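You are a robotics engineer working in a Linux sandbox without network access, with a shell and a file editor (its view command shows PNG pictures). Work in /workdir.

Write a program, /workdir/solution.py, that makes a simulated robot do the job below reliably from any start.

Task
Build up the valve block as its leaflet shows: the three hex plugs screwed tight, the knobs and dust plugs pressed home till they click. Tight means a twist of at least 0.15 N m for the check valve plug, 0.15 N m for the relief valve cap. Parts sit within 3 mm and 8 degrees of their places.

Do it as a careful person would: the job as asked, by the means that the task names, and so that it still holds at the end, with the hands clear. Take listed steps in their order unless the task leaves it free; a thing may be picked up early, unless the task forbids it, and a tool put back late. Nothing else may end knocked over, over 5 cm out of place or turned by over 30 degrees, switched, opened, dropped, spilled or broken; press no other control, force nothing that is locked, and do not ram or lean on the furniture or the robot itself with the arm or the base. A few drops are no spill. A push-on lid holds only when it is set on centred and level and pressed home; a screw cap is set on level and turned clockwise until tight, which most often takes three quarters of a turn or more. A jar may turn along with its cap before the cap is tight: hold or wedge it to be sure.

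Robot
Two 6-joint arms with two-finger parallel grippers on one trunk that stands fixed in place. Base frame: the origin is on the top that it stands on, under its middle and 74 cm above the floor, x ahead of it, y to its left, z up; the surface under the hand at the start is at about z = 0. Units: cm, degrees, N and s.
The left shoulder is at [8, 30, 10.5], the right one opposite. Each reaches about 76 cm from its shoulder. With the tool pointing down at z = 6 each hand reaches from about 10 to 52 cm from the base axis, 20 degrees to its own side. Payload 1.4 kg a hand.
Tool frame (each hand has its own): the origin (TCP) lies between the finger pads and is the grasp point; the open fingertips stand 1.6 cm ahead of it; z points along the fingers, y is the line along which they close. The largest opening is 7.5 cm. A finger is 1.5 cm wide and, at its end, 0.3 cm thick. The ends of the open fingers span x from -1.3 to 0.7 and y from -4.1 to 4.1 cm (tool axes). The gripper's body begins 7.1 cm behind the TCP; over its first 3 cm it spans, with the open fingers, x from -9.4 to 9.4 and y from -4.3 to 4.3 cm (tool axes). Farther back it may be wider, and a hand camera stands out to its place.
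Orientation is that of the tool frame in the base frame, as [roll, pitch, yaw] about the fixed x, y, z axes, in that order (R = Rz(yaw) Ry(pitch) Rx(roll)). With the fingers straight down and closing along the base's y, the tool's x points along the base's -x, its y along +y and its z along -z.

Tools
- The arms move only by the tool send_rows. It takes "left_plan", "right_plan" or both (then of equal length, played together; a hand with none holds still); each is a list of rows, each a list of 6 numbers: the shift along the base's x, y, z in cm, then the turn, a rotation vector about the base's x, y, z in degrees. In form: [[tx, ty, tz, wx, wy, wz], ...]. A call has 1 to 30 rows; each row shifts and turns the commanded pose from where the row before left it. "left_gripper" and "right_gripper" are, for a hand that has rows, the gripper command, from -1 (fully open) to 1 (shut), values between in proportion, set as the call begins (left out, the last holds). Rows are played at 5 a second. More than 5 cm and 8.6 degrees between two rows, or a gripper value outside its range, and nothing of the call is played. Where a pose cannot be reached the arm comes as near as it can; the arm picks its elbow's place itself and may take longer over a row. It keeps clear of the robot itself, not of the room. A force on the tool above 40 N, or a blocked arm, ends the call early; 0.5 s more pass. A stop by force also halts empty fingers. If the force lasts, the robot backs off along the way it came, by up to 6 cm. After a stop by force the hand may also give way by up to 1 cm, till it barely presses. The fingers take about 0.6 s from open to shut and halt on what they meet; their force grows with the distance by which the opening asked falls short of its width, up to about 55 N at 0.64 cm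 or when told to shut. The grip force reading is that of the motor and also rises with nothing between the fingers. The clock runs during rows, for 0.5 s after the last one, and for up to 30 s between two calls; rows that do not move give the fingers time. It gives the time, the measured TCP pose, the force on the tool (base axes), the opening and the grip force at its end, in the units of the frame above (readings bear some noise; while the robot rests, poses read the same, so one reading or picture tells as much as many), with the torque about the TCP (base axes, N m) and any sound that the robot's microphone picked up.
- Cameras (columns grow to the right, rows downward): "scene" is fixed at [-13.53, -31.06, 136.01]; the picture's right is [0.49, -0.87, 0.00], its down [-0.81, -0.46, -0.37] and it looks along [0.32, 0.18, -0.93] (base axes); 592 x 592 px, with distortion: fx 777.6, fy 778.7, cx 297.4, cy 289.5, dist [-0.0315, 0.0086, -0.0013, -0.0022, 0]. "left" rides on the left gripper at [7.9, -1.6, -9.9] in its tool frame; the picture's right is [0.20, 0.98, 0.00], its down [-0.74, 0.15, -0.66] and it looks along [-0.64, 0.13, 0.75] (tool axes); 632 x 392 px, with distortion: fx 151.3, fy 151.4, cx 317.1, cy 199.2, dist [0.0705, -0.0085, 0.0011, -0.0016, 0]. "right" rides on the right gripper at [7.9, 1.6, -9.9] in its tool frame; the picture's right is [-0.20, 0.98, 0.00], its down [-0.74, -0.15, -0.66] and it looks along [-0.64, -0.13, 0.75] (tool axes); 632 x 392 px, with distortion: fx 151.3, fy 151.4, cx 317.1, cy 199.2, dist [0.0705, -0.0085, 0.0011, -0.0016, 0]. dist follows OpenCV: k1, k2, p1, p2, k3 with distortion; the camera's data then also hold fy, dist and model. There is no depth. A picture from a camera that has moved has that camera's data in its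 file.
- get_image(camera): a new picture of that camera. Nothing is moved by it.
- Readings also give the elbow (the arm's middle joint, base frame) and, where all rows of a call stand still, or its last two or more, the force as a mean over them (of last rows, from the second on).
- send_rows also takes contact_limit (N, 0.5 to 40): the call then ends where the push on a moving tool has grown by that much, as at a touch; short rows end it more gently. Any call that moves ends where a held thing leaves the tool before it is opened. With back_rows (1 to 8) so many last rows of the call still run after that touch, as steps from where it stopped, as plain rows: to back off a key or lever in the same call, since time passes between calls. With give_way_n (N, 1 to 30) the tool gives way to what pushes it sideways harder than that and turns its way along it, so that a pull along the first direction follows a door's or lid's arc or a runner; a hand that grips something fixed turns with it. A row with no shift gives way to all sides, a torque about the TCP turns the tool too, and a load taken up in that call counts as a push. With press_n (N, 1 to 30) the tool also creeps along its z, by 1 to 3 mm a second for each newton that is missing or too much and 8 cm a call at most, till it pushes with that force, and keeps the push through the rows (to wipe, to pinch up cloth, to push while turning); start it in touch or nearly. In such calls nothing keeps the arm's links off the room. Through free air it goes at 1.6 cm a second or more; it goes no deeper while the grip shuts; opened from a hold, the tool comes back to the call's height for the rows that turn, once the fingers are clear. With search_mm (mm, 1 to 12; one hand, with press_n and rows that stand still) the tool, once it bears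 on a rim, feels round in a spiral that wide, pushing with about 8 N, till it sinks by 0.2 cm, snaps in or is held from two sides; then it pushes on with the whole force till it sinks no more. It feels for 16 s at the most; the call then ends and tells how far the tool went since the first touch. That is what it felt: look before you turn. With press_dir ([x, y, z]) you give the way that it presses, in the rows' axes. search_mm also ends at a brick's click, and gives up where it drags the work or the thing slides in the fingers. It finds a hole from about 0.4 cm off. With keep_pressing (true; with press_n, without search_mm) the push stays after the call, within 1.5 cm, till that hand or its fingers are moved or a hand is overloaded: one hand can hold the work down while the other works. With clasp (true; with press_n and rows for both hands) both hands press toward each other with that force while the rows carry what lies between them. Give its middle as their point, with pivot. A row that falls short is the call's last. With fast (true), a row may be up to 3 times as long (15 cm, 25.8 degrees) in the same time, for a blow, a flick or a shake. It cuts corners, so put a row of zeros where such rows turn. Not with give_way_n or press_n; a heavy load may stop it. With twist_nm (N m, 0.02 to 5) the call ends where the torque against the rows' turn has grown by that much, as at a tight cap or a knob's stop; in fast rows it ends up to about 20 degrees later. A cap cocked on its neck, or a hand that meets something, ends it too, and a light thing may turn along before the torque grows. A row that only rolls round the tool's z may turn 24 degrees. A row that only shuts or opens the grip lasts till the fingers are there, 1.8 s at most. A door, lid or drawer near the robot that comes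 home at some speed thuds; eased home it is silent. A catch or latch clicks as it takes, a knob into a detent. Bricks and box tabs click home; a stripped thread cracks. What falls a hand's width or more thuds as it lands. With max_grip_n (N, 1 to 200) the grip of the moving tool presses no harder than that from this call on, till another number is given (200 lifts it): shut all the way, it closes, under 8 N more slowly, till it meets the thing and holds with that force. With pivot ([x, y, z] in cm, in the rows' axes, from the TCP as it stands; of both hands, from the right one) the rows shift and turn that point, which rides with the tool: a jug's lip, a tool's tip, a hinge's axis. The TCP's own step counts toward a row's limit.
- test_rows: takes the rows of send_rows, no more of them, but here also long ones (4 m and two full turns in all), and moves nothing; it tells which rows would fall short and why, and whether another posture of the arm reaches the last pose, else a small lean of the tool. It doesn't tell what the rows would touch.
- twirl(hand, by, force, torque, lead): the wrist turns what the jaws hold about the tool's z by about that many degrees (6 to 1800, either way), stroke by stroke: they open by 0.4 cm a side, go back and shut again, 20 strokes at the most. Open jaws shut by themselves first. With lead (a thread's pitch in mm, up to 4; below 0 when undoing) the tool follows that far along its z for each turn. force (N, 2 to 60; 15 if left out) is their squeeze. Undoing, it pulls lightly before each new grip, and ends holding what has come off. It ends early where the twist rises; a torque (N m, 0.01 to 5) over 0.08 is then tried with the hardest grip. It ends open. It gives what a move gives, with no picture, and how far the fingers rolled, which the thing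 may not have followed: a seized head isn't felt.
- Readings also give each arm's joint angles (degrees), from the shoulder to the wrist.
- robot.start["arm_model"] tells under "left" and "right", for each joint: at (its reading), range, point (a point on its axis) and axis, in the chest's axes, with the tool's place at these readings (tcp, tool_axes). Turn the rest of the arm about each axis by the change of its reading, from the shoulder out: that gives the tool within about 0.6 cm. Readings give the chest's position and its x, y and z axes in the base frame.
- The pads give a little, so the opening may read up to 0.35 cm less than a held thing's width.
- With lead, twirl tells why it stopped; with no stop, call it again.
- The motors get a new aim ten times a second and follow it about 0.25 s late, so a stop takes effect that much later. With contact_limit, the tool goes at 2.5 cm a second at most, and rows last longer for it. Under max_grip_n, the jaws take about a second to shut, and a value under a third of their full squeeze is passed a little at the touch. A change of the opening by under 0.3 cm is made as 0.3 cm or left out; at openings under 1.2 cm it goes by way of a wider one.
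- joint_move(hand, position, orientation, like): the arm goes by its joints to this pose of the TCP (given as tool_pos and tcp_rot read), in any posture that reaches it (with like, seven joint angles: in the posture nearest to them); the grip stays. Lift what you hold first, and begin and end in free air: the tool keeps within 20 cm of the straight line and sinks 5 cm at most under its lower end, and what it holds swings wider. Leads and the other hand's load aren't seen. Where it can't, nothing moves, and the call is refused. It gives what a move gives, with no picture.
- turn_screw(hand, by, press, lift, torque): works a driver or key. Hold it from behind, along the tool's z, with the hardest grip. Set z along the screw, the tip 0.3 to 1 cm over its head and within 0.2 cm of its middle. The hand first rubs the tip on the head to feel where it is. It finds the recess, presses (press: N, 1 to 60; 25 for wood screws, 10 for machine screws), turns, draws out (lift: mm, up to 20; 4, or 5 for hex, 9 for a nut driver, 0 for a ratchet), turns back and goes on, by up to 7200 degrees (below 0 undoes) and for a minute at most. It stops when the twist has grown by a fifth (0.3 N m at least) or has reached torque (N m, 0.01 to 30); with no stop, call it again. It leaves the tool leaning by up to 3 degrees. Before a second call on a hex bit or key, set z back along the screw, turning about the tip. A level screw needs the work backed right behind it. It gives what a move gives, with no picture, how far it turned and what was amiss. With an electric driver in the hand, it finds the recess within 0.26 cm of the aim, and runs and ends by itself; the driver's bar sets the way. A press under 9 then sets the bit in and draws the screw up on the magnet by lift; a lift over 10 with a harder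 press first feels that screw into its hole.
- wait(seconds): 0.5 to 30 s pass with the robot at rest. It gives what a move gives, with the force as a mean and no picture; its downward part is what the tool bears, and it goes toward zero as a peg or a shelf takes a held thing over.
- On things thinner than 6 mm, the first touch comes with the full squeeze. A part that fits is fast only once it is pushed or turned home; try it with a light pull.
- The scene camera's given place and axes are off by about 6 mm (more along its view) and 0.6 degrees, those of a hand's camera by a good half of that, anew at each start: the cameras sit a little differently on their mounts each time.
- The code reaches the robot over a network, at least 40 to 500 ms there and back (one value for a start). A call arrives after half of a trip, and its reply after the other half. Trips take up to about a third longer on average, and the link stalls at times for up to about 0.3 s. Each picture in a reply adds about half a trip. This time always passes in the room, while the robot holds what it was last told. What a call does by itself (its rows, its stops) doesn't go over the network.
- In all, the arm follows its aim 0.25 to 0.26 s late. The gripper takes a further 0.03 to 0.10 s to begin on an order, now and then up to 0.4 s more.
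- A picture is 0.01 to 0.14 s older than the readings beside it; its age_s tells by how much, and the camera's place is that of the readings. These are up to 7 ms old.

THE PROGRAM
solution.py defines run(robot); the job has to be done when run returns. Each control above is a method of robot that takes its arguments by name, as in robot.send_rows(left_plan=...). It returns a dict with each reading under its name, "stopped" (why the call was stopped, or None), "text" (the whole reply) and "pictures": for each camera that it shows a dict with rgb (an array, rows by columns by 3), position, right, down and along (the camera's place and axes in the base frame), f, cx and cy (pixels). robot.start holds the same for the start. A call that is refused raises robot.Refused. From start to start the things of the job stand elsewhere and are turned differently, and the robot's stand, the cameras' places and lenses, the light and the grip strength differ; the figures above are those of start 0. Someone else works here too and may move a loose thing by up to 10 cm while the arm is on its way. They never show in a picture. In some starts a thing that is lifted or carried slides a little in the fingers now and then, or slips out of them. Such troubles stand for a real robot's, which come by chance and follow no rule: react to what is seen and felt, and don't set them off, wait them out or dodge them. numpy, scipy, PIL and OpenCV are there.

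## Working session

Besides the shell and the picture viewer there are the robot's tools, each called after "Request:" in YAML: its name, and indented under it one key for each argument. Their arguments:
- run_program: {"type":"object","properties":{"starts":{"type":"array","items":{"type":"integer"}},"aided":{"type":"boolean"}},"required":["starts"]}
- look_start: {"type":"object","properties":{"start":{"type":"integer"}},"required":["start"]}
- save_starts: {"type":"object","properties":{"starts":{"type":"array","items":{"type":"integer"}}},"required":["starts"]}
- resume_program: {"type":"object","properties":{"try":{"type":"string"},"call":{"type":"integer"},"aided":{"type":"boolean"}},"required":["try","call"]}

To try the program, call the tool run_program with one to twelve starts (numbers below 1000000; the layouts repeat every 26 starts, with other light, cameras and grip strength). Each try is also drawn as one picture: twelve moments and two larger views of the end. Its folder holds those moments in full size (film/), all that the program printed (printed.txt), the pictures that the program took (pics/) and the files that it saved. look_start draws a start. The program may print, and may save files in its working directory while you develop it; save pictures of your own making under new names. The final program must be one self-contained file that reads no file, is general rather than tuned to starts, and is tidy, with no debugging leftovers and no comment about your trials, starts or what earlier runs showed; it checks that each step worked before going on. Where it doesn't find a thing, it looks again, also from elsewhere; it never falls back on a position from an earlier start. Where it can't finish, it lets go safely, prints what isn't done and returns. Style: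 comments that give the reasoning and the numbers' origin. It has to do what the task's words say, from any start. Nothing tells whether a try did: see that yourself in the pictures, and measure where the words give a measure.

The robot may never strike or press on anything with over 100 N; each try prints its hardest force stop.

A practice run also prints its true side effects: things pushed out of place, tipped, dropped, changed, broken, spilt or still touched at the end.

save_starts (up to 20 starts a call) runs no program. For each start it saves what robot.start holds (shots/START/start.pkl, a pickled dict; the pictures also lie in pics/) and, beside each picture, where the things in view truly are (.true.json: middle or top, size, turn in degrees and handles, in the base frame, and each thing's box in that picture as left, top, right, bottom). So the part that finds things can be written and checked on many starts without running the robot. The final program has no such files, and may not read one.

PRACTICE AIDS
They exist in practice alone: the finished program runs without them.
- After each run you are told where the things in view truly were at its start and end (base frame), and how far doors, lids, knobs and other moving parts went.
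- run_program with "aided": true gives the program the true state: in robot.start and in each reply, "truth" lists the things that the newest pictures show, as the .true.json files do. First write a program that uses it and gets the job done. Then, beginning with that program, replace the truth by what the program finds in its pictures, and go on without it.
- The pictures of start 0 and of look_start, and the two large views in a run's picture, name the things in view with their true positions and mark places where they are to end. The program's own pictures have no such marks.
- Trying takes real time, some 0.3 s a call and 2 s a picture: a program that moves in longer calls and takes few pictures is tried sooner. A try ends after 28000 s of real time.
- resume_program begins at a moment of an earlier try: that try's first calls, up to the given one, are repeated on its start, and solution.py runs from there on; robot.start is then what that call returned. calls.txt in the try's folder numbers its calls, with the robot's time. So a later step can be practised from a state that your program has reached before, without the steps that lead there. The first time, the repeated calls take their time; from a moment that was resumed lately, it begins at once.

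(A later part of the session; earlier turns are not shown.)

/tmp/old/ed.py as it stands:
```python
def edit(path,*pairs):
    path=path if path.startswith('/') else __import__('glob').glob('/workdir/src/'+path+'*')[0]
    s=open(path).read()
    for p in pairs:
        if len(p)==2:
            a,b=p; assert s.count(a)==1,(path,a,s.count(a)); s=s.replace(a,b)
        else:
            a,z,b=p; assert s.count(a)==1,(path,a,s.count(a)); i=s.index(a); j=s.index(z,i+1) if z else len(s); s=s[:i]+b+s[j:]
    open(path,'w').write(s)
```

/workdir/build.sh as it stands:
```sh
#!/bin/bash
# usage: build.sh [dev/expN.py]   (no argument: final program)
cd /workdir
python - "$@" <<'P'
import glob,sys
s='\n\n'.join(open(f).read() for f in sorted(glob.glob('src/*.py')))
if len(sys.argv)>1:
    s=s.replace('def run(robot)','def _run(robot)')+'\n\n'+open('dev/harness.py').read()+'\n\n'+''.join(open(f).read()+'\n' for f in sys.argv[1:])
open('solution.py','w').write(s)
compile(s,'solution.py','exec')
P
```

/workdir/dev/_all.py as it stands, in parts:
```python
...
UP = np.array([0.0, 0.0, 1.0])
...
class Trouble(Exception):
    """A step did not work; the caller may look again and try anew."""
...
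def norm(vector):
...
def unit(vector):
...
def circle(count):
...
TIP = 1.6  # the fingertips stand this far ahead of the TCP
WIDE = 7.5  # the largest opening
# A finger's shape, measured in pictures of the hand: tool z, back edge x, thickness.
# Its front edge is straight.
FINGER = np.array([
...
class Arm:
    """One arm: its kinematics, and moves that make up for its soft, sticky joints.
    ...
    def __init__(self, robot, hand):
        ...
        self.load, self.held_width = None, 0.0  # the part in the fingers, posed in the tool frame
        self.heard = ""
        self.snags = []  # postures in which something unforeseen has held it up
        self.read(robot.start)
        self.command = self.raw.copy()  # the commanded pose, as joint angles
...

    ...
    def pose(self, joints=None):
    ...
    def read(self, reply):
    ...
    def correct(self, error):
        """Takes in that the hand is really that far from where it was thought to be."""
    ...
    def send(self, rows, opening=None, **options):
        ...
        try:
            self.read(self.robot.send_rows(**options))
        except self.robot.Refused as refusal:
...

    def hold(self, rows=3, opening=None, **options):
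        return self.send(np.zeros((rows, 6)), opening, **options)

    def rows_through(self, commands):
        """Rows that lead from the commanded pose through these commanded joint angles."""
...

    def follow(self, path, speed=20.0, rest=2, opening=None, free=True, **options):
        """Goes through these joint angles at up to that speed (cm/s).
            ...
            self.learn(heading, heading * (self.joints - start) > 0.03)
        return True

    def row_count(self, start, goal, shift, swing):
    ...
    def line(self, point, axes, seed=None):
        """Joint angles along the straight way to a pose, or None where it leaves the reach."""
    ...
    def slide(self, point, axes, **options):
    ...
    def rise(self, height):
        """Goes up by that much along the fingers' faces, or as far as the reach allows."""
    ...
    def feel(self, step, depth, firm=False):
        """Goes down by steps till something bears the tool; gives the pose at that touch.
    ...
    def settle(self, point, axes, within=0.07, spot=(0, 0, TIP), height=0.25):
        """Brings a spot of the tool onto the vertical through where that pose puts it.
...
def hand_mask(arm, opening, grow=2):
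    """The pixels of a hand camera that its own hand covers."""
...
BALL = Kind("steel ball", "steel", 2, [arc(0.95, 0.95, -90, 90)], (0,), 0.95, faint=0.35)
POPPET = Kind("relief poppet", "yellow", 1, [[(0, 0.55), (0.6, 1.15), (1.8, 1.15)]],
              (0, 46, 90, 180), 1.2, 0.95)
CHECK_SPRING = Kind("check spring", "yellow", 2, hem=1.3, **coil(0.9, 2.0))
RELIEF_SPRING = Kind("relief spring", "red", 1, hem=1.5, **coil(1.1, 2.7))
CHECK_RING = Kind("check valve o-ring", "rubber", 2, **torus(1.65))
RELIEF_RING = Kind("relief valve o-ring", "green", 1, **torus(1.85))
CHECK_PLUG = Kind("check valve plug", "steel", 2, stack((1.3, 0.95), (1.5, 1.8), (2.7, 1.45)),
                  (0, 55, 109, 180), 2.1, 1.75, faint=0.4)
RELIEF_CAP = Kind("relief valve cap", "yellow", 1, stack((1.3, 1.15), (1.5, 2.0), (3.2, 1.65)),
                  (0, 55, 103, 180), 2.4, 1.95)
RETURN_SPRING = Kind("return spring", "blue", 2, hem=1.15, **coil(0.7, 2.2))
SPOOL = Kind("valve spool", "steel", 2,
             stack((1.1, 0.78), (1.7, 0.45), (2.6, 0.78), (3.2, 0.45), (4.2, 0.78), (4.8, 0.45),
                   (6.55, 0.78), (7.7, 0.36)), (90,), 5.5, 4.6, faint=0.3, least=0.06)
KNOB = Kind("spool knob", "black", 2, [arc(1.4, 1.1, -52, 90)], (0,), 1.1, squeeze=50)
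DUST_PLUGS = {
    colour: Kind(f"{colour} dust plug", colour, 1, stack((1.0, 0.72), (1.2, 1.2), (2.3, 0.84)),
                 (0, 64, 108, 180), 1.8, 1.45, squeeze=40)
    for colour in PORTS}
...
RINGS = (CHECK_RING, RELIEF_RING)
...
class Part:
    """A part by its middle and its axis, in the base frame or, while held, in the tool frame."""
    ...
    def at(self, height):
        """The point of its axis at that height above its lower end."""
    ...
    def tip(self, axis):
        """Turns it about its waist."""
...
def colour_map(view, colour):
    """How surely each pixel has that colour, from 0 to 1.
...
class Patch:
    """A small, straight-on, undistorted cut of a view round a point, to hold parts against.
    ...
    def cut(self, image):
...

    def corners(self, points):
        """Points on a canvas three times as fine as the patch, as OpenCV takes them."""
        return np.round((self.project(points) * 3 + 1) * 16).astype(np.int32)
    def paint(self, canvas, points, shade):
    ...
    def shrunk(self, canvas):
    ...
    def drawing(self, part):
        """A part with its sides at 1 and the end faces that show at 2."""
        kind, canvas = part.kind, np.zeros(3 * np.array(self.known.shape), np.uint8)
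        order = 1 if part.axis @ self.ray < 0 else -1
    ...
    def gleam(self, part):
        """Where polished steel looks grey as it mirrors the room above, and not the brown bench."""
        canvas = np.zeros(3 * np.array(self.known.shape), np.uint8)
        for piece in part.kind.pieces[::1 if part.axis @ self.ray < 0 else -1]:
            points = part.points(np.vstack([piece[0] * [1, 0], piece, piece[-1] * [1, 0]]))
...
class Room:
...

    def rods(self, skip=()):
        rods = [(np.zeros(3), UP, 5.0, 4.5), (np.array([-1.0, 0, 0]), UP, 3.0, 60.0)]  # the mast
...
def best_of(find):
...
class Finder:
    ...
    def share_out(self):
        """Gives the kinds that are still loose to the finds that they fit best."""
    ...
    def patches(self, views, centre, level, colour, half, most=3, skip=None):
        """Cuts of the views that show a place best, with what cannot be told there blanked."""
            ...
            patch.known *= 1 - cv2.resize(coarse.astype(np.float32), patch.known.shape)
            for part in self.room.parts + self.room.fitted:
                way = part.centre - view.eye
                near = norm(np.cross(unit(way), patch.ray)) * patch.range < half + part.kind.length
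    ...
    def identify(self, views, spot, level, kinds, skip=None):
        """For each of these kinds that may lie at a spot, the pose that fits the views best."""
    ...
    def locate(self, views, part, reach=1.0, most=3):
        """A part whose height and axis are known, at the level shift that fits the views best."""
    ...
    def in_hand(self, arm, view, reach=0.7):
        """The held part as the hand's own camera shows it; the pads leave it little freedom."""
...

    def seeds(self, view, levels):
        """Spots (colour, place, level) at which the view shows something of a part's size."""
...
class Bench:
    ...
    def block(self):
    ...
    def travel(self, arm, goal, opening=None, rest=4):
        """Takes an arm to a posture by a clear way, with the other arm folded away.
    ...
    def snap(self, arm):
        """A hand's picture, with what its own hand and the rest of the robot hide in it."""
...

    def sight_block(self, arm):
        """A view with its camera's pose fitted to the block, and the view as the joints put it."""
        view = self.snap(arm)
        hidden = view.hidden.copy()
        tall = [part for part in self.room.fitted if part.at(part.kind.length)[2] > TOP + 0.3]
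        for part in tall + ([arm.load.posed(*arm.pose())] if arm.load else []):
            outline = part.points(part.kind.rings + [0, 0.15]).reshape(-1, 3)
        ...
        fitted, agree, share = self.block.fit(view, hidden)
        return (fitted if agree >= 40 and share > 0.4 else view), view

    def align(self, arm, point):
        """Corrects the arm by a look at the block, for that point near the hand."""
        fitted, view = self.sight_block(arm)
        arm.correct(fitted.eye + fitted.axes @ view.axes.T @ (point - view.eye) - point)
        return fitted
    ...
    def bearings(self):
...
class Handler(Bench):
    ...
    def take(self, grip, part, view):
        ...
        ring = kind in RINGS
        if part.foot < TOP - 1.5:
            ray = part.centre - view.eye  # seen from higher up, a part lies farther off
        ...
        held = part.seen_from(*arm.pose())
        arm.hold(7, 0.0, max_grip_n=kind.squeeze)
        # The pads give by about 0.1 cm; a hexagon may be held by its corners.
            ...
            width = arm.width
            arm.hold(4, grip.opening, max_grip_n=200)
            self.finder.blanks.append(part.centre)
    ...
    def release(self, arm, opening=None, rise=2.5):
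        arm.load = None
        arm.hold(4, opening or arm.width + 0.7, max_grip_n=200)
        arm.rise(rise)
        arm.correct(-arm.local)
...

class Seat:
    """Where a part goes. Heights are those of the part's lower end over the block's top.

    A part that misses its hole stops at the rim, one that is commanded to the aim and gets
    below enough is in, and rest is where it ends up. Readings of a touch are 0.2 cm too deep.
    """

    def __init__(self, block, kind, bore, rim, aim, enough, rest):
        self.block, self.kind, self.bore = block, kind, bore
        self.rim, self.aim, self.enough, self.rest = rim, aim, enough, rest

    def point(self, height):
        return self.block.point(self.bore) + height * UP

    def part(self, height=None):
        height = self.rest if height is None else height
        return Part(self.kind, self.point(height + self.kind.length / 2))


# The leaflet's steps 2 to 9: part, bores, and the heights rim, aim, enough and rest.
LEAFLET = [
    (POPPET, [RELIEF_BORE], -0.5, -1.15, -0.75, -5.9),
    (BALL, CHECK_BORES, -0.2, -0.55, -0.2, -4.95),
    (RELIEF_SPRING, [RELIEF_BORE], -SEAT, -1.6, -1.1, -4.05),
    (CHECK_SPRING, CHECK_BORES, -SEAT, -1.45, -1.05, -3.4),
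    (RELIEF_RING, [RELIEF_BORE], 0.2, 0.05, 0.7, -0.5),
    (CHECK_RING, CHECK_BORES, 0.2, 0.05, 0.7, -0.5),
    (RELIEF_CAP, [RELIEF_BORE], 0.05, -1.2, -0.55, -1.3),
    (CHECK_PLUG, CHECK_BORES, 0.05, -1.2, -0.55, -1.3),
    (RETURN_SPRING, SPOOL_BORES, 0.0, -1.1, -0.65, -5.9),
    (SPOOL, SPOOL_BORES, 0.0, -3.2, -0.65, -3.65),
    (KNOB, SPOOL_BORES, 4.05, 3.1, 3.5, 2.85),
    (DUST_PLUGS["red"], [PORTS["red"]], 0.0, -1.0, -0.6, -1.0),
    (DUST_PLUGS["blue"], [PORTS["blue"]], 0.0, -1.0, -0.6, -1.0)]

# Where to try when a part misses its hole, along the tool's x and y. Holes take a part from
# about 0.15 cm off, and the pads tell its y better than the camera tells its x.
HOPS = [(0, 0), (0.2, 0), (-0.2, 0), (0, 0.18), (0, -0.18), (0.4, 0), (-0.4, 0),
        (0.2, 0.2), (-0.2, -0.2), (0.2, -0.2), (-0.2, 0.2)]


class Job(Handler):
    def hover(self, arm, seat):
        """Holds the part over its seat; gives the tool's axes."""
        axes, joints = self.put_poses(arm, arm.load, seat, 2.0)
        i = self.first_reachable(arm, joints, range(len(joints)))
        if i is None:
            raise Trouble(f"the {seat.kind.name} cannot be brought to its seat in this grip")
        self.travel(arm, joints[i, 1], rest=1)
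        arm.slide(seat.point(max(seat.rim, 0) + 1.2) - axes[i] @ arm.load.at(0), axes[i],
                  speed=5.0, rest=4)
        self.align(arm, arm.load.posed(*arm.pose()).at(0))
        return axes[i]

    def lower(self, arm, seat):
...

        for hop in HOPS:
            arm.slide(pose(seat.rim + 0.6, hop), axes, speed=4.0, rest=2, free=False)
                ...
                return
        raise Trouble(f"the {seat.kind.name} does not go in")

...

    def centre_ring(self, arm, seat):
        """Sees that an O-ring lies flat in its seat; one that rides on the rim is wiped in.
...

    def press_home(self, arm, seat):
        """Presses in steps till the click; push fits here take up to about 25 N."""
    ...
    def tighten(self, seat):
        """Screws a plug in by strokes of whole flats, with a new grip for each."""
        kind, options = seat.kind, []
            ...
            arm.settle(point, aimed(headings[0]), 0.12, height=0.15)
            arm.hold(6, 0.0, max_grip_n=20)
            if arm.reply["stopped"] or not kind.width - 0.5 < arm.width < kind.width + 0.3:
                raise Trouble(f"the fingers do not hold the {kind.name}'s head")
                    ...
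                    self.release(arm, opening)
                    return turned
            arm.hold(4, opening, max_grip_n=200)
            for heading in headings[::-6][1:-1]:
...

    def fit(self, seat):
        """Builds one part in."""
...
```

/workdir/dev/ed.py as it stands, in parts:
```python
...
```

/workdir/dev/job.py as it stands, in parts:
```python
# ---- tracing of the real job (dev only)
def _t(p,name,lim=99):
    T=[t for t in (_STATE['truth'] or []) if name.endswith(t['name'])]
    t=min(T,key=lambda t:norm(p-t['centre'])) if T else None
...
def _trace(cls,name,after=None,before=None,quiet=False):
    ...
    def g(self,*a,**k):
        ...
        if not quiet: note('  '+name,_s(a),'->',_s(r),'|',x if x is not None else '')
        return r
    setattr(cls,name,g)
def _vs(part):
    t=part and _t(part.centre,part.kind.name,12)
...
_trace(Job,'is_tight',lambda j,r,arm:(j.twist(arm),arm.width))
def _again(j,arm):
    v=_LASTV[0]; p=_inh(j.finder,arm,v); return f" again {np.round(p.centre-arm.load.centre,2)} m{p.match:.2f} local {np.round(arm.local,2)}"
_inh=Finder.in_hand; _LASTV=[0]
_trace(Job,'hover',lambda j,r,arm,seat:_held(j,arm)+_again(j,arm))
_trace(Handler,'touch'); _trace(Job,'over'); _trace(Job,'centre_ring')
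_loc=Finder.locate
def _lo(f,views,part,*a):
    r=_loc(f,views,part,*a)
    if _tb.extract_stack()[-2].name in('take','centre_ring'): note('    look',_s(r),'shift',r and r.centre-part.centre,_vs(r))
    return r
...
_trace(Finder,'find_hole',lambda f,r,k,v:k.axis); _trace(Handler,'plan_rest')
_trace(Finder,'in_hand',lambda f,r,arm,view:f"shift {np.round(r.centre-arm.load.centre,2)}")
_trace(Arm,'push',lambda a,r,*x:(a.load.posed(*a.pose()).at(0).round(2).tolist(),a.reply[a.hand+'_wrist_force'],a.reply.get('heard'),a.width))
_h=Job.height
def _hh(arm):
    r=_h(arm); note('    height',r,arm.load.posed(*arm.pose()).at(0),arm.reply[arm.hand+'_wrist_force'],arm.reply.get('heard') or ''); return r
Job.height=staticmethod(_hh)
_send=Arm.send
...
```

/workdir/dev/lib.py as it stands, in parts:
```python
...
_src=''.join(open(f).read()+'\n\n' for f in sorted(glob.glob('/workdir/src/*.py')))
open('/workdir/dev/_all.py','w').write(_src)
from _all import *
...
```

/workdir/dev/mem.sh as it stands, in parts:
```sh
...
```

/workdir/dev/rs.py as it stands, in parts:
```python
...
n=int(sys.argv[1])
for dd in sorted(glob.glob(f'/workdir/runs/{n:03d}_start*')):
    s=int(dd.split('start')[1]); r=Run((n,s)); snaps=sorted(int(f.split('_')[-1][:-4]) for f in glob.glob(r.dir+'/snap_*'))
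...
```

```bash
cd /workdir/dev && export OMP_NUM_THREADS=1 && sed -n 72,90p ../src/30_block.py && cat > /tmp/e.py <<'E'
import sys; sys.path.insert(0,'/workdir/dev')
from ed import edit
edit('20',
("""        self.heard = ""
        self.snags""","""        self.heard = ""
        self.squeeze = FULL_SQUEEZE  # the limit on the grip's force that the next call gives
        self.snags"""),
("WIDE = 7.5  # the largest opening\n","WIDE = 7.5  # the largest opening\nFULL_SQUEEZE = 200  # as a limit, this lifts it\n"),
("            self.read(self.robot.send_rows(**options))","            self.read(self.robot.send_rows(max_grip_n=self.squeeze, **options))"),
("    def hold(self, rows=3","    def rows_through",'''    def hold(self, rows, opening=None):
        self.send(np.zeros((rows, 6)), opening)

    def shut(self, squeeze, opening=0.0):
        self.squeeze = squeeze
        self.hold(7, opening)

    def let_go(self, opening):
        """Opens the fingers. Rubber would spring out of a firm grip, so that is eased first."""
        eased = self.load is not None and self.load.kind in RINGS
        self.load = None
        if eased:
            self.shut(2)
        self.hold(4, opening)
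        self.squeeze = FULL_SQUEEZE

'''))
edit('55',
("            for part in self.room.parts + self.room.fitted:\n                way","            for part in self.room.parts + self.room.tall():\n                way"),
("    def seeds(self",'''    def sticks_out(self, view, kind, bore, radius):
        """Whether a part's colour shows round a bore's opening, and not only down in it."""
        patch = Patch(view, bore, 1.5, 0.12)
        opening = patch.shrunk(patch.paint(patch.canvas(), bore + (radius + 0.25) * circle(20), 100))
        coloured = patch.cut(colour_map(view, kind.colour) * (view.hidden == 0)) * (1 - opening)
        return (coloured > 0.55).sum() * patch.step ** 2 > 0.35

    def seeds(self'''))
edit('40',
("    def corners(self, points):\n        \"\"\"Points on a canvas three times as fine as the patch, as OpenCV takes them.\"\"\"",'''    def canvas(self):
        """A blank sheet three times as fine as the patch."""
        return np.zeros(3 * np.array(self.known.shape), np.uint8)

    def corners(self, points):
        """Points on a canvas, as OpenCV takes them."""'''),
("kind, canvas = part.kind, np.zeros(3 * np.array(self.known.shape), np.uint8)","kind, canvas = part.kind, self.canvas()"),
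("        canvas = np.zeros(3 * np.array(self.known.shape), np.uint8)\n        for piece","        canvas = self.canvas()\n        for piece"))
edit('50',
("    def rods(self, skip=()):",'''    def tall(self):
        """The built-in parts that stand out of the block."""
        return [part for part in self.fitted if part.at(part.kind.length)[2] > TOP + 0.3]

    def rods(self, skip=()):'''))
edit('60',
("""        tall = [part for part in self.room.fitted if part.at(part.kind.length)[2] > TOP + 0.3]
        for part in tall + (""","        for part in self.room.tall() + ("),
('''    def sight_block(self, arm):
        """A view with its camera's pose fitted to the block, and the view as the joints put it."""
        view = self.snap(arm)
        hidden''','''    def fitted_view(self, view):
        """A view with its camera's pose fitted to the block, if it shows enough of that."""
        arm, hidden'''),
("arm, hidden = view.hidden.copy()","arm, hidden = view.arm, view.hidden.copy()"),
("        return (fitted if agree >= 40 and share > 0.4 else view), view","        return fitted if agree >= 40 and share > 0.4 else view"),
("        fitted, view = self.sight_block(arm)\n","        view = self.snap(arm)\n        fitted = self.fitted_view(view)\n"))
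edit('70',
("        if part.foot < TOP - 1.5:","        if part.centre[2] < TOP - 1:"),
("        arm.hold(7, 0.0, max_grip_n=kind.squeeze)","        arm.shut(kind.squeeze)"),
("            arm.hold(4, grip.opening, max_grip_n=200)","            arm.let_go(grip.opening)"),
("""        arm.load = None
        arm.hold(4, opening or arm.width + 0.7, max_grip_n=200)
""","""        arm.let_go(opening or arm.width + 0.7)
"""))
edit('80',
("class Seat:","# Where to try",'''class Seat:
    """Where a part goes. Heights are those of the part's lower end over the block's top.

    A part that misses its hole stops at the rim, one that is commanded to the aim and gets
    below enough is in, and rest is where it ends up. Readings of a touch are 0.2 cm too deep.
    """

    def __init__(self, block, kind, bore, rim, aim, enough, rest):
        self.block, self.kind, self.bore = block, kind, bore
        self.rim, self.aim, self.enough, self.rest = rim, aim, enough, rest
        self.drops = rest < -2  # the part falls down its bore once it is let go
        self.filled = self.done = False

    def point(self, height):
        return self.block.point(self.bore) + height * UP

    def part(self, height=None):
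        height = self.rest if height is None else height
        return Part(self.kind, self.point(height + self.kind.length / 2))


# The leaflet's steps 2 to 9: part, bores, and the heights rim, aim, enough and rest.
LEAFLET = [
    (POPPET, [RELIEF_BORE], -0.5, -1.2, -0.8, -5.9),
    (BALL, CHECK_BORES, -0.2, -0.55, -0.2, -4.95),
    (RELIEF_SPRING, [RELIEF_BORE], -SEAT, -1.6, -1.1, -4.05),
    (CHECK_SPRING, CHECK_BORES, -SEAT, -1.45, -1.05, -3.4),
    (RELIEF_RING, [RELIEF_BORE], 0.2, 0.2, 0.8, -0.42),
    (CHECK_RING, CHECK_BORES, 0.2, 0.2, 0.8, -0.42),
    (RELIEF_CAP, [RELIEF_BORE], 0.05, -1.2, -0.55, -1.3),
    (CHECK_PLUG, CHECK_BORES, 0.05, -1.2, -0.55, -1.3),
    (RETURN_SPRING, SPOOL_BORES, 0.0, -1.1, -0.7, -5.9),
    (SPOOL, SPOOL_BORES, 0.0, -3.2, -0.7, -3.65),
    (KNOB, SPOOL_BORES, 4.05, 3.1, 3.45, 2.85),
    (DUST_PLUGS["red"], [PORTS["red"]], 0.0, -1.0, -0.6, -1.0),
    (DUST_PLUGS["blue"], [PORTS["blue"]], 0.0, -1.0, -0.6, -1.0)]
SCREWED = (RELIEF_CAP, CHECK_PLUG)
CLICKED = (KNOB, *DUST_PLUGS.values())
# The depth and the radius of the opening through which each coloured part drops.
MOUTHS = {POPPET: (SEAT, 1.24), RELIEF_SPRING: (SEAT, 1.24), CHECK_SPRING: (SEAT, 1.04),
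          RETURN_SPRING: (0.0, 0.81)}

'''),
("        self.align(arm, arm.load.posed(*arm.pose()).at(0))\n","""        view = self.align(arm, arm.load.posed(*arm.pose()).at(0))
        if seat.kind.colour != "steel":  # it may have slid in the fingers on the way
            found = self.finder.in_hand(arm, view, 0.85)
            if found.match > 0.45 and norm(found.centre - arm.load.centre) > 0.25:
                arm.load = found
"""),
("        for hop in HOPS:","        raise Trouble(f\"the {seat.kind.name} does not go in","""        depth = max(seat.aim, seat.rim - 1.2)
        for hop in HOPS:
            arm.slide(pose(seat.rim + 0.6, hop), axes, speed=4.0, rest=2, free=False)
            arm.slide(pose(seat.rim + 0.25, hop), axes, speed=3.0, rest=3)
            arm.settle(pose(seat.rim + 0.25, hop), axes, 0.05, end, 0.2)
            arm.slide(pose(depth, hop), axes, speed=2.5, rest=3, free=False)
            lag = self.height(arm) - depth
            if lag > 0.25 and arm.force[2] < 3.5:  # the joints stick; nothing is in the way
                arm.slide(pose(depth - lag + 0.1, hop), axes, speed=2.5, rest=3, free=False)
            # What is to drop down its bore must hang free, or it has only slid in the fingers.
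            if self.height(arm) < seat.enough and not (seat.drops and arm.force[2] > 4.5):
                if seat.aim < depth - 0.1:
                    arm.slide(pose(seat.aim, hop), axes, speed=3.0, rest=3, free=False)
                return
"""),
("    def centre_ring(","    def press_home(",'''    def ring_offset(self, arm, seat):
        """How far off its seat an O-ring seems to lie, if the hand's camera shows it at all."""
        view, home, ring = self.fitted_view(self.snap(arm)), seat.part(), seat.part()
        for starts in (np.zeros((1, 3)), 2.2 * circle(8)):
            if not ring.seen:
                ring = max((self.finder.locate([view], Part(seat.kind, home.centre + start), 1.3)
                            for start in starts), key=lambda part: part.gain)
                ring = self.finder.locate([view], self.finder.locate([view], ring), 0.3)
        return [ring.centre - home.centre] if ring.seen else []

    def centre_ring(self, arm, seat):
        """Tells whether an O-ring lies flat in its seat; one that rides on the rim is wiped in.

        Such a ring is raised and off to one side. From one side the two may cancel, so it is
        looked at from two. Then the fingers shut just over the block's top, along the line on
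        which it is off, till they are as far apart as it is wide, and it drops in.
        """
        width, middle = 2 * seat.kind.radius, seat.point(TIP + 0.2)
        for _ in range(7):
            offsets = self.ring_offset(arm, seat)
            behind = np.degrees(np.arctan2(*arm.pose()[1][1::-1, 0]))
            arm, _ = self.over(middle, behind + np.array([0, 30, -30, 60, -60, 90, -90]), WIDE)
            offsets += self.ring_offset(arm, seat)
            if not offsets:
                return False
            if norm(offsets).max() < 0.2:  # a seated one measures up to 0.15 cm off
                return True
            way, far = unit(np.mean(offsets, 0)), norm(offsets).max()
            point = middle + way * max(far - 1.4, 0)
            heading = np.degrees(np.arctan2(way[1], way[0])) + np.array(
                [side + swing for swing in (0, 15, -15, 30, -30) for side in (90, -90)])
            arm, axes = self.over(point, heading, min(width + 2 * far + 0.9, WIDE))
            self.align(arm, point)
            arm.slide(point + 0.4 * UP, axes, speed=5.0, rest=3)
            arm.settle(point, axes, 0.06, height=0.1)
            arm.shut(14, width - 0.1)
            self.release(arm, width + 0.6)
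        raise Trouble(f"the {seat.kind.name} does not lie flat")

'''),
("            arm.hold(6, 0.0, max_grip_n=20)\n","""            arm.shut(20)
            if arm.width < 0.5 * kind.width:
                self.release(arm, opening)
                return False
"""),
("                    return turned\n            arm.hold(4, opening, max_grip_n=200)","                    return True\n            arm.let_go(opening)"),
('''        """Screws a plug in by strokes of whole flats, with a new grip for each."""''','''        """Screws a plug in by strokes of whole flats; tells whether it was there to be turned."""'''),
("    def fit(self, seat):",None,'''    def book(self, seat, filled):
        """Notes that a seat has got its part, or has not after all."""
        seat.filled = filled
        self.room.fitted = [seat.part() for seat in self.seats if seat.filled]
        self.finder.loose[seat.kind] += -1 if filled else 1
        self.finder.share_out()

    def place(self, seat):
        """Brings a part to its seat, and lets go of it once it is in."""
        arm = self.fetch(seat)
        arm.heard = ""
        try:
            self.lower(arm, seat)
            if seat.kind in CLICKED:
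                self.press_home(arm, seat)
        except Trouble:
            if seat.kind is KNOB and arm.load is not None:
                # Its hole is somewhere underneath, and will show when it is turned over.
                arm.load.tip(-arm.load.axis)
            raise
        self.book(seat, True)
        self.release(arm, rise=4.0 if seat.kind is SPOOL else 2.5)
        return arm

    def has_dropped(self, arm, seat):
        """Whether a coloured part has gone down its bore; one that has not is loose again."""
        view, (depth, radius) = self.fitted_view(self.snap(arm)), MOUTHS[seat.kind]
        if not self.finder.sticks_out(view, seat.kind, seat.point(-depth), radius):
            return True
        stuck = self.finder.locate([view], seat.part(seat.aim), 0.6)
        stuck.perched = True
        find = self.finder.identify([view], stuck.centre, TOP, [seat.kind])
        self.finder.finds.append(find if find and best_of(find).gain > stuck.gain
                                 else {seat.kind: stuck})
        return False

    def fit(self, seat):
        """Builds one part in, and checks it. After a trouble it goes on from where it was."""
        if seat.filled:
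            arm = self.over(seat.point(TIP + 0.2 + 3 * (seat.kind in SCREWED)), HEADINGS[::3], WIDE)[0]
        else:
            arm = self.place(seat)
        if (seat.kind in RINGS and not self.centre_ring(arm, seat)
                or seat.kind in MOUTHS and not self.has_dropped(arm, seat)
                or seat.kind in SCREWED and not self.tighten(seat)):
            self.book(seat, False)
            self.search(seat.kind, seat.point(0))
            raise Trouble(f"the {seat.kind.name} is not in its seat")
        seat.done = True

    def recover(self, seat, trouble):
        """Gets both hands empty and clear, and looks for a part that has fallen."""
        for arm in self.able:
            if arm.load is not None and isinstance(trouble, Dropped):
                place, missing = arm.load.posed(*arm.pose()).centre, self.finder.missing(seat.kind)
                self.release(arm, arm.held_width + 0.7, 1.5)
                self.search(seat.kind, place)
                # What fell right over its bore and is nowhere else has gone into it.
                if (0 < missing == self.finder.missing(seat.kind) and seat.kind not in CLICKED
                        and norm((place - seat.point(0))[:2]) < 1.5):
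                    self.book(seat, True)
            elif arm.load is not None:
                arm.rise(2.5)
                arm.correct(-arm.local)
                self.set_down(arm, seat)
            elif not arm.folded:
                self.release(arm, arm.width + 0.5)

    def persist(self, seat):
        """Tries a step till it is done, with a fresh look at everything after every third try."""
        trouble = None
        for attempt in range(10):
            try:
                if trouble is not None:
                    self.recover(seat, trouble)
                if attempt % 3 == 0 and attempt and not seat.filled:
                    self.take_stock()
                if not (seat.filled and seat.kind in (BALL, SPOOL, *CLICKED)):
                    self.fit(seat)
                seat.done = True
                return
            except Trouble as new:
                trouble = new
        raise trouble

    def prepare(self):
        self.bearings()
        self.take_stock(self.views)
        self.seats = [Seat(self.block, kind, bore, *heights)
                      for kind, bores, *heights in LEAFLET for bore in bores]

    def build(self):
        for seat in self.seats:
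            if not seat.done:
                self.persist(seat)

    def stand_back(self):
        """Lets go of what is held, on the bench if that can be done, and folds both arms away."""
        for arm in self.arms:
            if arm.load is not None:
                with suppress(Trouble):
                    self.set_down(arm, next(seat for seat in self.seats if not seat.done))
            if arm.load is not None:
                with suppress(Trouble):
                    arm.feel(0.5, 8.0)
                self.release(arm)
        for arm in sorted(self.arms, key=lambda arm: arm.folded) * 2:
            with suppress(Trouble):
                self.travel(arm, arm.home)


def run(robot):
    job = Job(robot)
    try:
        job.prepare()
        job.build()
        print("The valve block is built up.")
    except Trouble as trouble:
        left = [seat.kind.name for seat in job.seats if not seat.done]
        print(f"Stopped, as {trouble}. Not built in: {', '.join(left) or 'any part'}.")
    finally:
        job.stand_back()
'''),
("            self.book(seat, False)\n            self.search(seat.kind, seat.point(0))\n            raise Trouble(f\"the {seat.kind.name} is not in its seat\")\n        seat.done = True\n","            self.book(seat, False)\n            self.search(seat.kind, seat.point(0))\n            raise Trouble(f\"the {seat.kind.name} is not in its seat\")\n"),
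("class Job(Handler):\n",'''class Job(Handler):
    """Builds the parts in, one seat after the other."""

    def __init__(self, robot):
        super().__init__(robot)
        self.seats = []

'''))
E
python /tmp/e.py; grep -n "max_grip_n\|sight_block\|\.hold(" ../src/*
```

```text
def block_outline():
    outline, ring = Outline(), circle(24)
    tangent = np.cross(UP, ring)
    for name, port in PORTS.items():
        outline.add(port + 1.55 * ring, tangent, ring, name)
        outline.add(port + 1.03 * ring, tangent, -ring, name)
    for bore in SPOOL_BORES:
        outline.add(bore - 0.1 * UP + 0.83 * ring, tangent, ring, "dark")
    for bore, radius in zip(CHECK_BORES + [RELIEF_BORE], (1.05, 1.05, 1.25)):
        outline.add(bore - SEAT * UP + radius * ring, tangent, ring, "dark")
    for across, count in ((0, 40), (1, 20)):
        normal, along = np.eye(3)[across], np.eye(3)[1 - across]
        run = np.linspace(-1, 1, count)[:, None] * (BLOCK_HALF[1 - across] - 0.5) * along
        for sign in (-1, 1):
            outline.add(run + sign * BLOCK_HALF[across] * normal, along, sign * normal, "metal")
    outline.points[:, 2] -= 0.1 + 0.013 * outline.points[:, 0]  # where the edges' middles show
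    return outline


../src/20_arm.py:263:            self.read(self.robot.send_rows(max_grip_n=self.squeeze, **options))
../src/20_arm.py:278:        self.hold(7, opening)
../src/20_arm.py:286:        self.hold(4, opening)
../src/60_look.py:104:            arm.hold(5, opening)
```

```bash
cd /workdir/dev && export OMP_NUM_THREADS=1 && cat > /tmp/e.py <<'E'
import sys; sys.path.insert(0,'/workdir/dev')
from ed import edit
edit('20',
("        self.squeeze = FULL_SQUEEZE  # the limit on the grip's force that the next call gives\n","        self.orders = {}  # what the next call is to set\n"),
("            self.read(self.robot.send_rows(max_grip_n=self.squeeze, **options))\n","            self.read(self.robot.send_rows(**options, **self.orders))\n            self.orders = {}\n"),
("        self.squeeze = squeeze\n","        self.orders = dict(max_grip_n=squeeze)\n"),
("        self.squeeze = FULL_SQUEEZE\n","        self.orders = dict(max_grip_n=200)  # lifts the limit, but only once the fingers are off\n"),
("FULL_SQUEEZE = 200  # as a limit, this lifts it\n",""))
edit('55',
("        patch = Patch(view, bore, 1.5, 0.12)\n","    def seeds(self","""        for patch in self.patches([view], bore, TOP, kind.colour, 1.5):
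            rim = bore + (radius + 0.25) * circle(20)
            outside = patch.known * (1 - patch.shrunk(patch.paint(patch.canvas(), rim, 100)))
            return (patch.cut(colour_map(view, kind.colour)) * outside > 0.55).sum() > 25
        return False

"""))
edit('80',
("        stuck = self.finder.locate([view], seat.part(seat.aim)","    def recover(",'''        stuck = self.finder.locate([view], seat.part(seat.aim), 0.6)
        stuck.perched = True
        lying = self.finder.identify([view], stuck.centre, TOP, [seat.kind]).get(seat.kind, stuck)
        part = max(stuck, lying, key=lambda part: part.gain)
        if part.match > 0.35:
            self.finder.finds.append({seat.kind: part})
        return part.match <= 0.35

    def is_in(self, seat, arm):
        """Sees a part home that has been let go. The others were felt or heard going in."""
        if seat.kind in SCREWED:
            return self.tighten(seat)
        if seat.kind not in (*RINGS, *MOUTHS):
            return True
        arm = arm or self.over(seat.point(TIP + 0.2), HEADINGS[::3], WIDE)[0]
        return self.centre_ring(arm, seat) if seat.kind in RINGS else self.has_dropped(arm, seat)

    def fit(self, seat):
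        """Builds one part in. After a trouble it goes on from where it was."""
        if not self.is_in(seat, None if seat.filled else self.place(seat)):
            self.book(seat, False)
            self.search(seat.kind, seat.point(0))
            raise Trouble(f"the {seat.kind.name} is not in its seat")
        seat.done = True

'''),
("""                if not (seat.filled and seat.kind in (BALL, SPOOL, *CLICKED)):
                    self.fit(seat)
                seat.done = True
                return
""","""                return self.fit(seat)
"""))
E
python /tmp/e.py; cat > st.py <<'E'
from lib import *
import sys,re,collections
n=int(sys.argv[1]); D=collections.defaultdict(list)
for dd in sorted(glob.glob(f'/workdir/runs/{n:03d}_start*')):
    s=int(dd.split('start')[1]); r=Run((n,s)); snaps=sorted(int(f.split('_')[-1][:-4]) for f in glob.glob(r.dir+'/snap_*'))
    for k,d in sorted(r.vd.items()):
        if d.get('why',[])[-2:]==['fit','sight_block']:
            job,_=snapshot(r.name,max(x for x in snaps if x<d['call'])); seat=job.seats[0]
            if seat.kind not in MOUTHS: continue
            job.finder.blanks=[]
            v=r.view(k,False); v.arm=[a for a in job.arms if a.hand==v.arm.hand][0]; v.hidden=hand_mask(v.arm,v.opening); v.bulk=((),())
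            f=job.block.fit(v,v.hidden)[0]; dp,rad=MOUTHS[seat.kind]; bore=seat.point(-dp); kind=seat.kind
            a=-1
            for patch in job.finder.patches([f],bore,TOP,kind.colour,1.5):
                outside = patch.known * (1 - patch.shrunk(patch.paint(patch.canvas(), bore + (rad + 0.25) * circle(20), 100)))
                a=(patch.cut(colour_map(f, kind.colour)) * outside > 0.55).sum()
            D[kind.name].append(str(a))
            if kind in (CHECK_SPRING,RELIEF_SPRING):
                rk=CHECK_RING if kind is CHECK_SPRING else RELIEF_RING; p=job.finder.locate([f],Part(rk,seat.point(-0.14)),1.0)
                D[rk.name].append('%.2f'%p.match)
for k,v in D.items(): print(k,' '.join(v))
E
python st.py 31
```

```text
relief poppet 0 0 0 0 0 0 0 0 0
relief spring 0 0 0 0 0 0 0 0 0
relief valve o-ring -0.00 -0.02 0.00 -0.03 -0.00 -0.04 -0.01 -0.07 -0.00
check spring 0 0 0 0 0 0 0 0 0 0 0 0 0 0 0 0 0 0
check valve o-ring 0.09 0.11 -0.01 0.05 0.17 0.03 0.05 0.06 0.04 0.04 0.03 -0.03 0.04 0.02 -0.01 0.02 0.10 0.06
return spring 0 0 0 0 0 0 0 0 0 0 0 0 0 0
```

```bash
cd /workdir/dev && export OMP_NUM_THREADS=1 && cat > lint.py <<'E'
"""poor man's lint of the final build: undefined names, unknown attributes, unused things, long lines"""
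import ast,builtins,glob,re,symtable,collections
s='\n\n'.join(open(f).read() for f in sorted(glob.glob('/workdir/src/*.py'))); t=ast.parse(s)
top=symtable.symtable(s,'x','exec'); G={x.get_name() for x in top.get_symbols() if x.is_assigned() or x.is_imported() or x.is_namespace()}
def walk(tb):
    for x in tb.get_symbols():
        if x.is_referenced() and x.is_global() and x.get_name() not in G and not hasattr(builtins,x.get_name()): print('undefined',x.get_name(),'in',tb.get_name())
    for c in tb.get_children(): walk(c)
walk(top)
words=collections.Counter(n.id for n in ast.walk(t) if isinstance(n,ast.Name) and isinstance(n.ctx,ast.Load))+collections.Counter(n.attr for n in ast.walk(t) if isinstance(n,ast.Attribute) and isinstance(n.ctx,ast.Load))
defs={n.name for n in ast.walk(t) if isinstance(n,(ast.FunctionDef,ast.ClassDef))}|{n.attr for n in ast.walk(t) if isinstance(n,ast.Attribute) and isinstance(n.ctx,ast.Store)}|G
for c in ast.walk(t):
    if isinstance(c,ast.ClassDef): defs|={x.id for n in c.body if isinstance(n,ast.Assign) for x in n.targets}
print('unused',sorted(d for d in defs if not words[d] and not d.startswith('__') and d!='run'))
for n in ast.walk(t):
    if isinstance(n,ast.Attribute) and isinstance(n.ctx,ast.Load) and re.match(r'(self|arm|seat|part|kind|finder|job|room|view|patch|grip|self\.(finder|room|block)|grip\.arm|seat\.kind|part\.kind)$',ast.unparse(n.value)) and n.attr not in defs|{'direct','left','joints','opening'}: print('attr?',ast.unparse(n),n.lineno)
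for f in ast.walk(t):
    if isinstance(f,ast.FunctionDef):
        L={n.id for n in ast.walk(f) if isinstance(n,ast.Name) and isinstance(n.ctx,ast.Load)}|{n.target.id for n in ast.walk(f) if isinstance(n,ast.AugAssign) and isinstance(n.target,ast.Name)}
        u=({n.id for n in ast.walk(f) if isinstance(n,ast.Name) and isinstance(n.ctx,ast.Store)}|{a.arg for a in f.args.args})-L-{'_','self'}
        if u: print('unused local',f.name,u)
print('long',[(f.split('/')[-1][:2],i+1) for f in sorted(glob.glob('/workdir/src/*.py')) for i,l in enumerate(open(f)) if len(l)>101])
E
python lint.py; cat > /tmp/e.py <<'E'
import sys; sys.path.insert(0,'/workdir/dev')
from ed import edit
edit('/workdir/dev/job.py',
("in('take','centre_ring')","in('take',)"),
("_trace(Job,'centre_ring')","_trace(Job,'centre_ring'); _trace(Job,'ring_offset',lambda j,r,arm,seat:_fit1(j,r,seat)); _trace(Job,'has_dropped'); _trace(Handler,'take_stock',before=lambda j,*a:note('  STOCK'),quiet=True); _trace(Handler,'examine')"),
("def _again(j,arm):\n    v=_LASTV[0]; p=_inh(j.finder,arm,v); return f\" again {np.round(p.centre-arm.load.centre,2)} m{p.match:.2f} local {np.round(arm.local,2)}\"","def _again(j,arm): return f' local {np.round(arm.local,2)}'"),
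("_trace(Finder,'in_hand',lambda f,r,arm,view:","_trace(Finder,'in_hand',lambda f,r,arm,*a:"),
("    r=_h(arm); note(","    r=_h(arm)\n    if _tb.extract_stack()[-2].line.startswith('if') or r-_sys._getframe(1).f_locals['depth']>0.25 and arm.force[2]<3.5: note("),
("or ''); return r\nJob.height","or '')\n    return r\nJob.height"),
("# ---- tracing of the real job (dev only)\n","# ---- tracing of the real job (dev only)\nimport sys as _sys\n"),
("_tb.extract_stack()[-2].line.startswith('if')","_sys._getframe(1).f_lineno==_IFLINE[0]"),
("_h=Job.height\n","_h=Job.height; _IFLINE=[0]\n"),
)
E
python /tmp/e.py; cd /workdir; python - <<'E'
s=open('/workdir/dev/job.py').read()
a=s.index("_h=Job.height; _IFLINE"); b=s.index("Job.height=staticmethod")
s=s[:a]+'''_h=Job.height; _HC=[0]
def _hh(arm):
    r=_h(arm)
    if _HC[0]!=_STATE['calls']: note('    height',r,arm.load.posed(*arm.pose()).at(0),arm.reply[arm.hand+'_wrist_force'],arm.reply.get('heard') or '')
    _HC[0]=_STATE['calls']; return r
'''+s[b:]
s=s.replace("import sys as _sys\n","")
open('/workdir/dev/job.py','w').write(s)
E
./build.sh dev/job.py; cat dev/fake.py | head -30
```

```text
unused []
unused local awkward {'arm'}
long [('40', 206), ('40', 287), ('55', 21), ('55', 63), ('55', 188), ('70', 29), ('70', 139), ('70', 218), ('80', 178)]
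# kinematic fake robot for catching code errors offline (pictures are start pictures)
from lib import *
class Fake:
    class Refused(Exception): pass
    def __init__(s,n):
        s.start=start(n); s.arms={h:Arm(s,h) for h in('left','right')}; s.r={k:v for k,v in s.start.items() if k!='pictures'}; s.n=0
    def send_rows(s,**k):
        s.n+=1
        for h,a in s.arms.items():
            if h+'_plan' not in k: continue
            p,R=a.pose(); q=a.motors
            for row in k[h+'_plan']:
                assert norm(np.array(row[:3]))<=5 and norm(np.array(row[3:]))<=8.6
                p=p+row[:3]; R=turn(row[3:])@R; q,ok=a.solve(p,R,q,margin=0)
            a.motors=q; p,R=a.pose()
            s.r.update({h+'_tool_pos':p,h+'_tcp_rot':Rotation.from_matrix(R).as_euler('xyz',degrees=True),h+'_joint angles':np.insert(q,2,0)})
            if h+'_gripper' in k: s.r[h+'_width']=3.75*(1-k[h+'_gripper'])
        s.r.update(stopped=None,text=''); return dict(s.r)
    def get_image(s,camera):
        p=dict(s.start['pictures'][camera]); a=s.arms[camera]; e,A=a.camera(a.motors); p.update(position=e,right=A[:,0],down=A[:,1],along=A[:,2])
        return {'pictures':{camera:p}}
```

```bash
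cd /workdir/dev && export OMP_NUM_THREADS=1 && python - <<'E'
from fake import *
f=Fake(3); a=Arm(f,'left'); rng=np.random.default_rng(0)
for i in range(60):
    q=a.rest+rng.normal(size=(rng.integers(1,4),6))*[25,15,15,15,15,50]*rng.choice([0.02,0.2,1]); q=np.clip(q,*(a.limits.T+[[4],[-4]]))
    ok=a.follow(q,speed=rng.choice([3,25]),rest=rng.integers(0,5))
print(f.n,ok,a.joints-q[-1]); a.shut(3); a.let_go(3); a.hold(1); print(a.orders,a.width)
E
cd ..; pgrep -f mem.sh
```

```text
94 True [-0.29  0.73 -0.82  0.   -0.55 -0.49]
{} 3.0
7777
```

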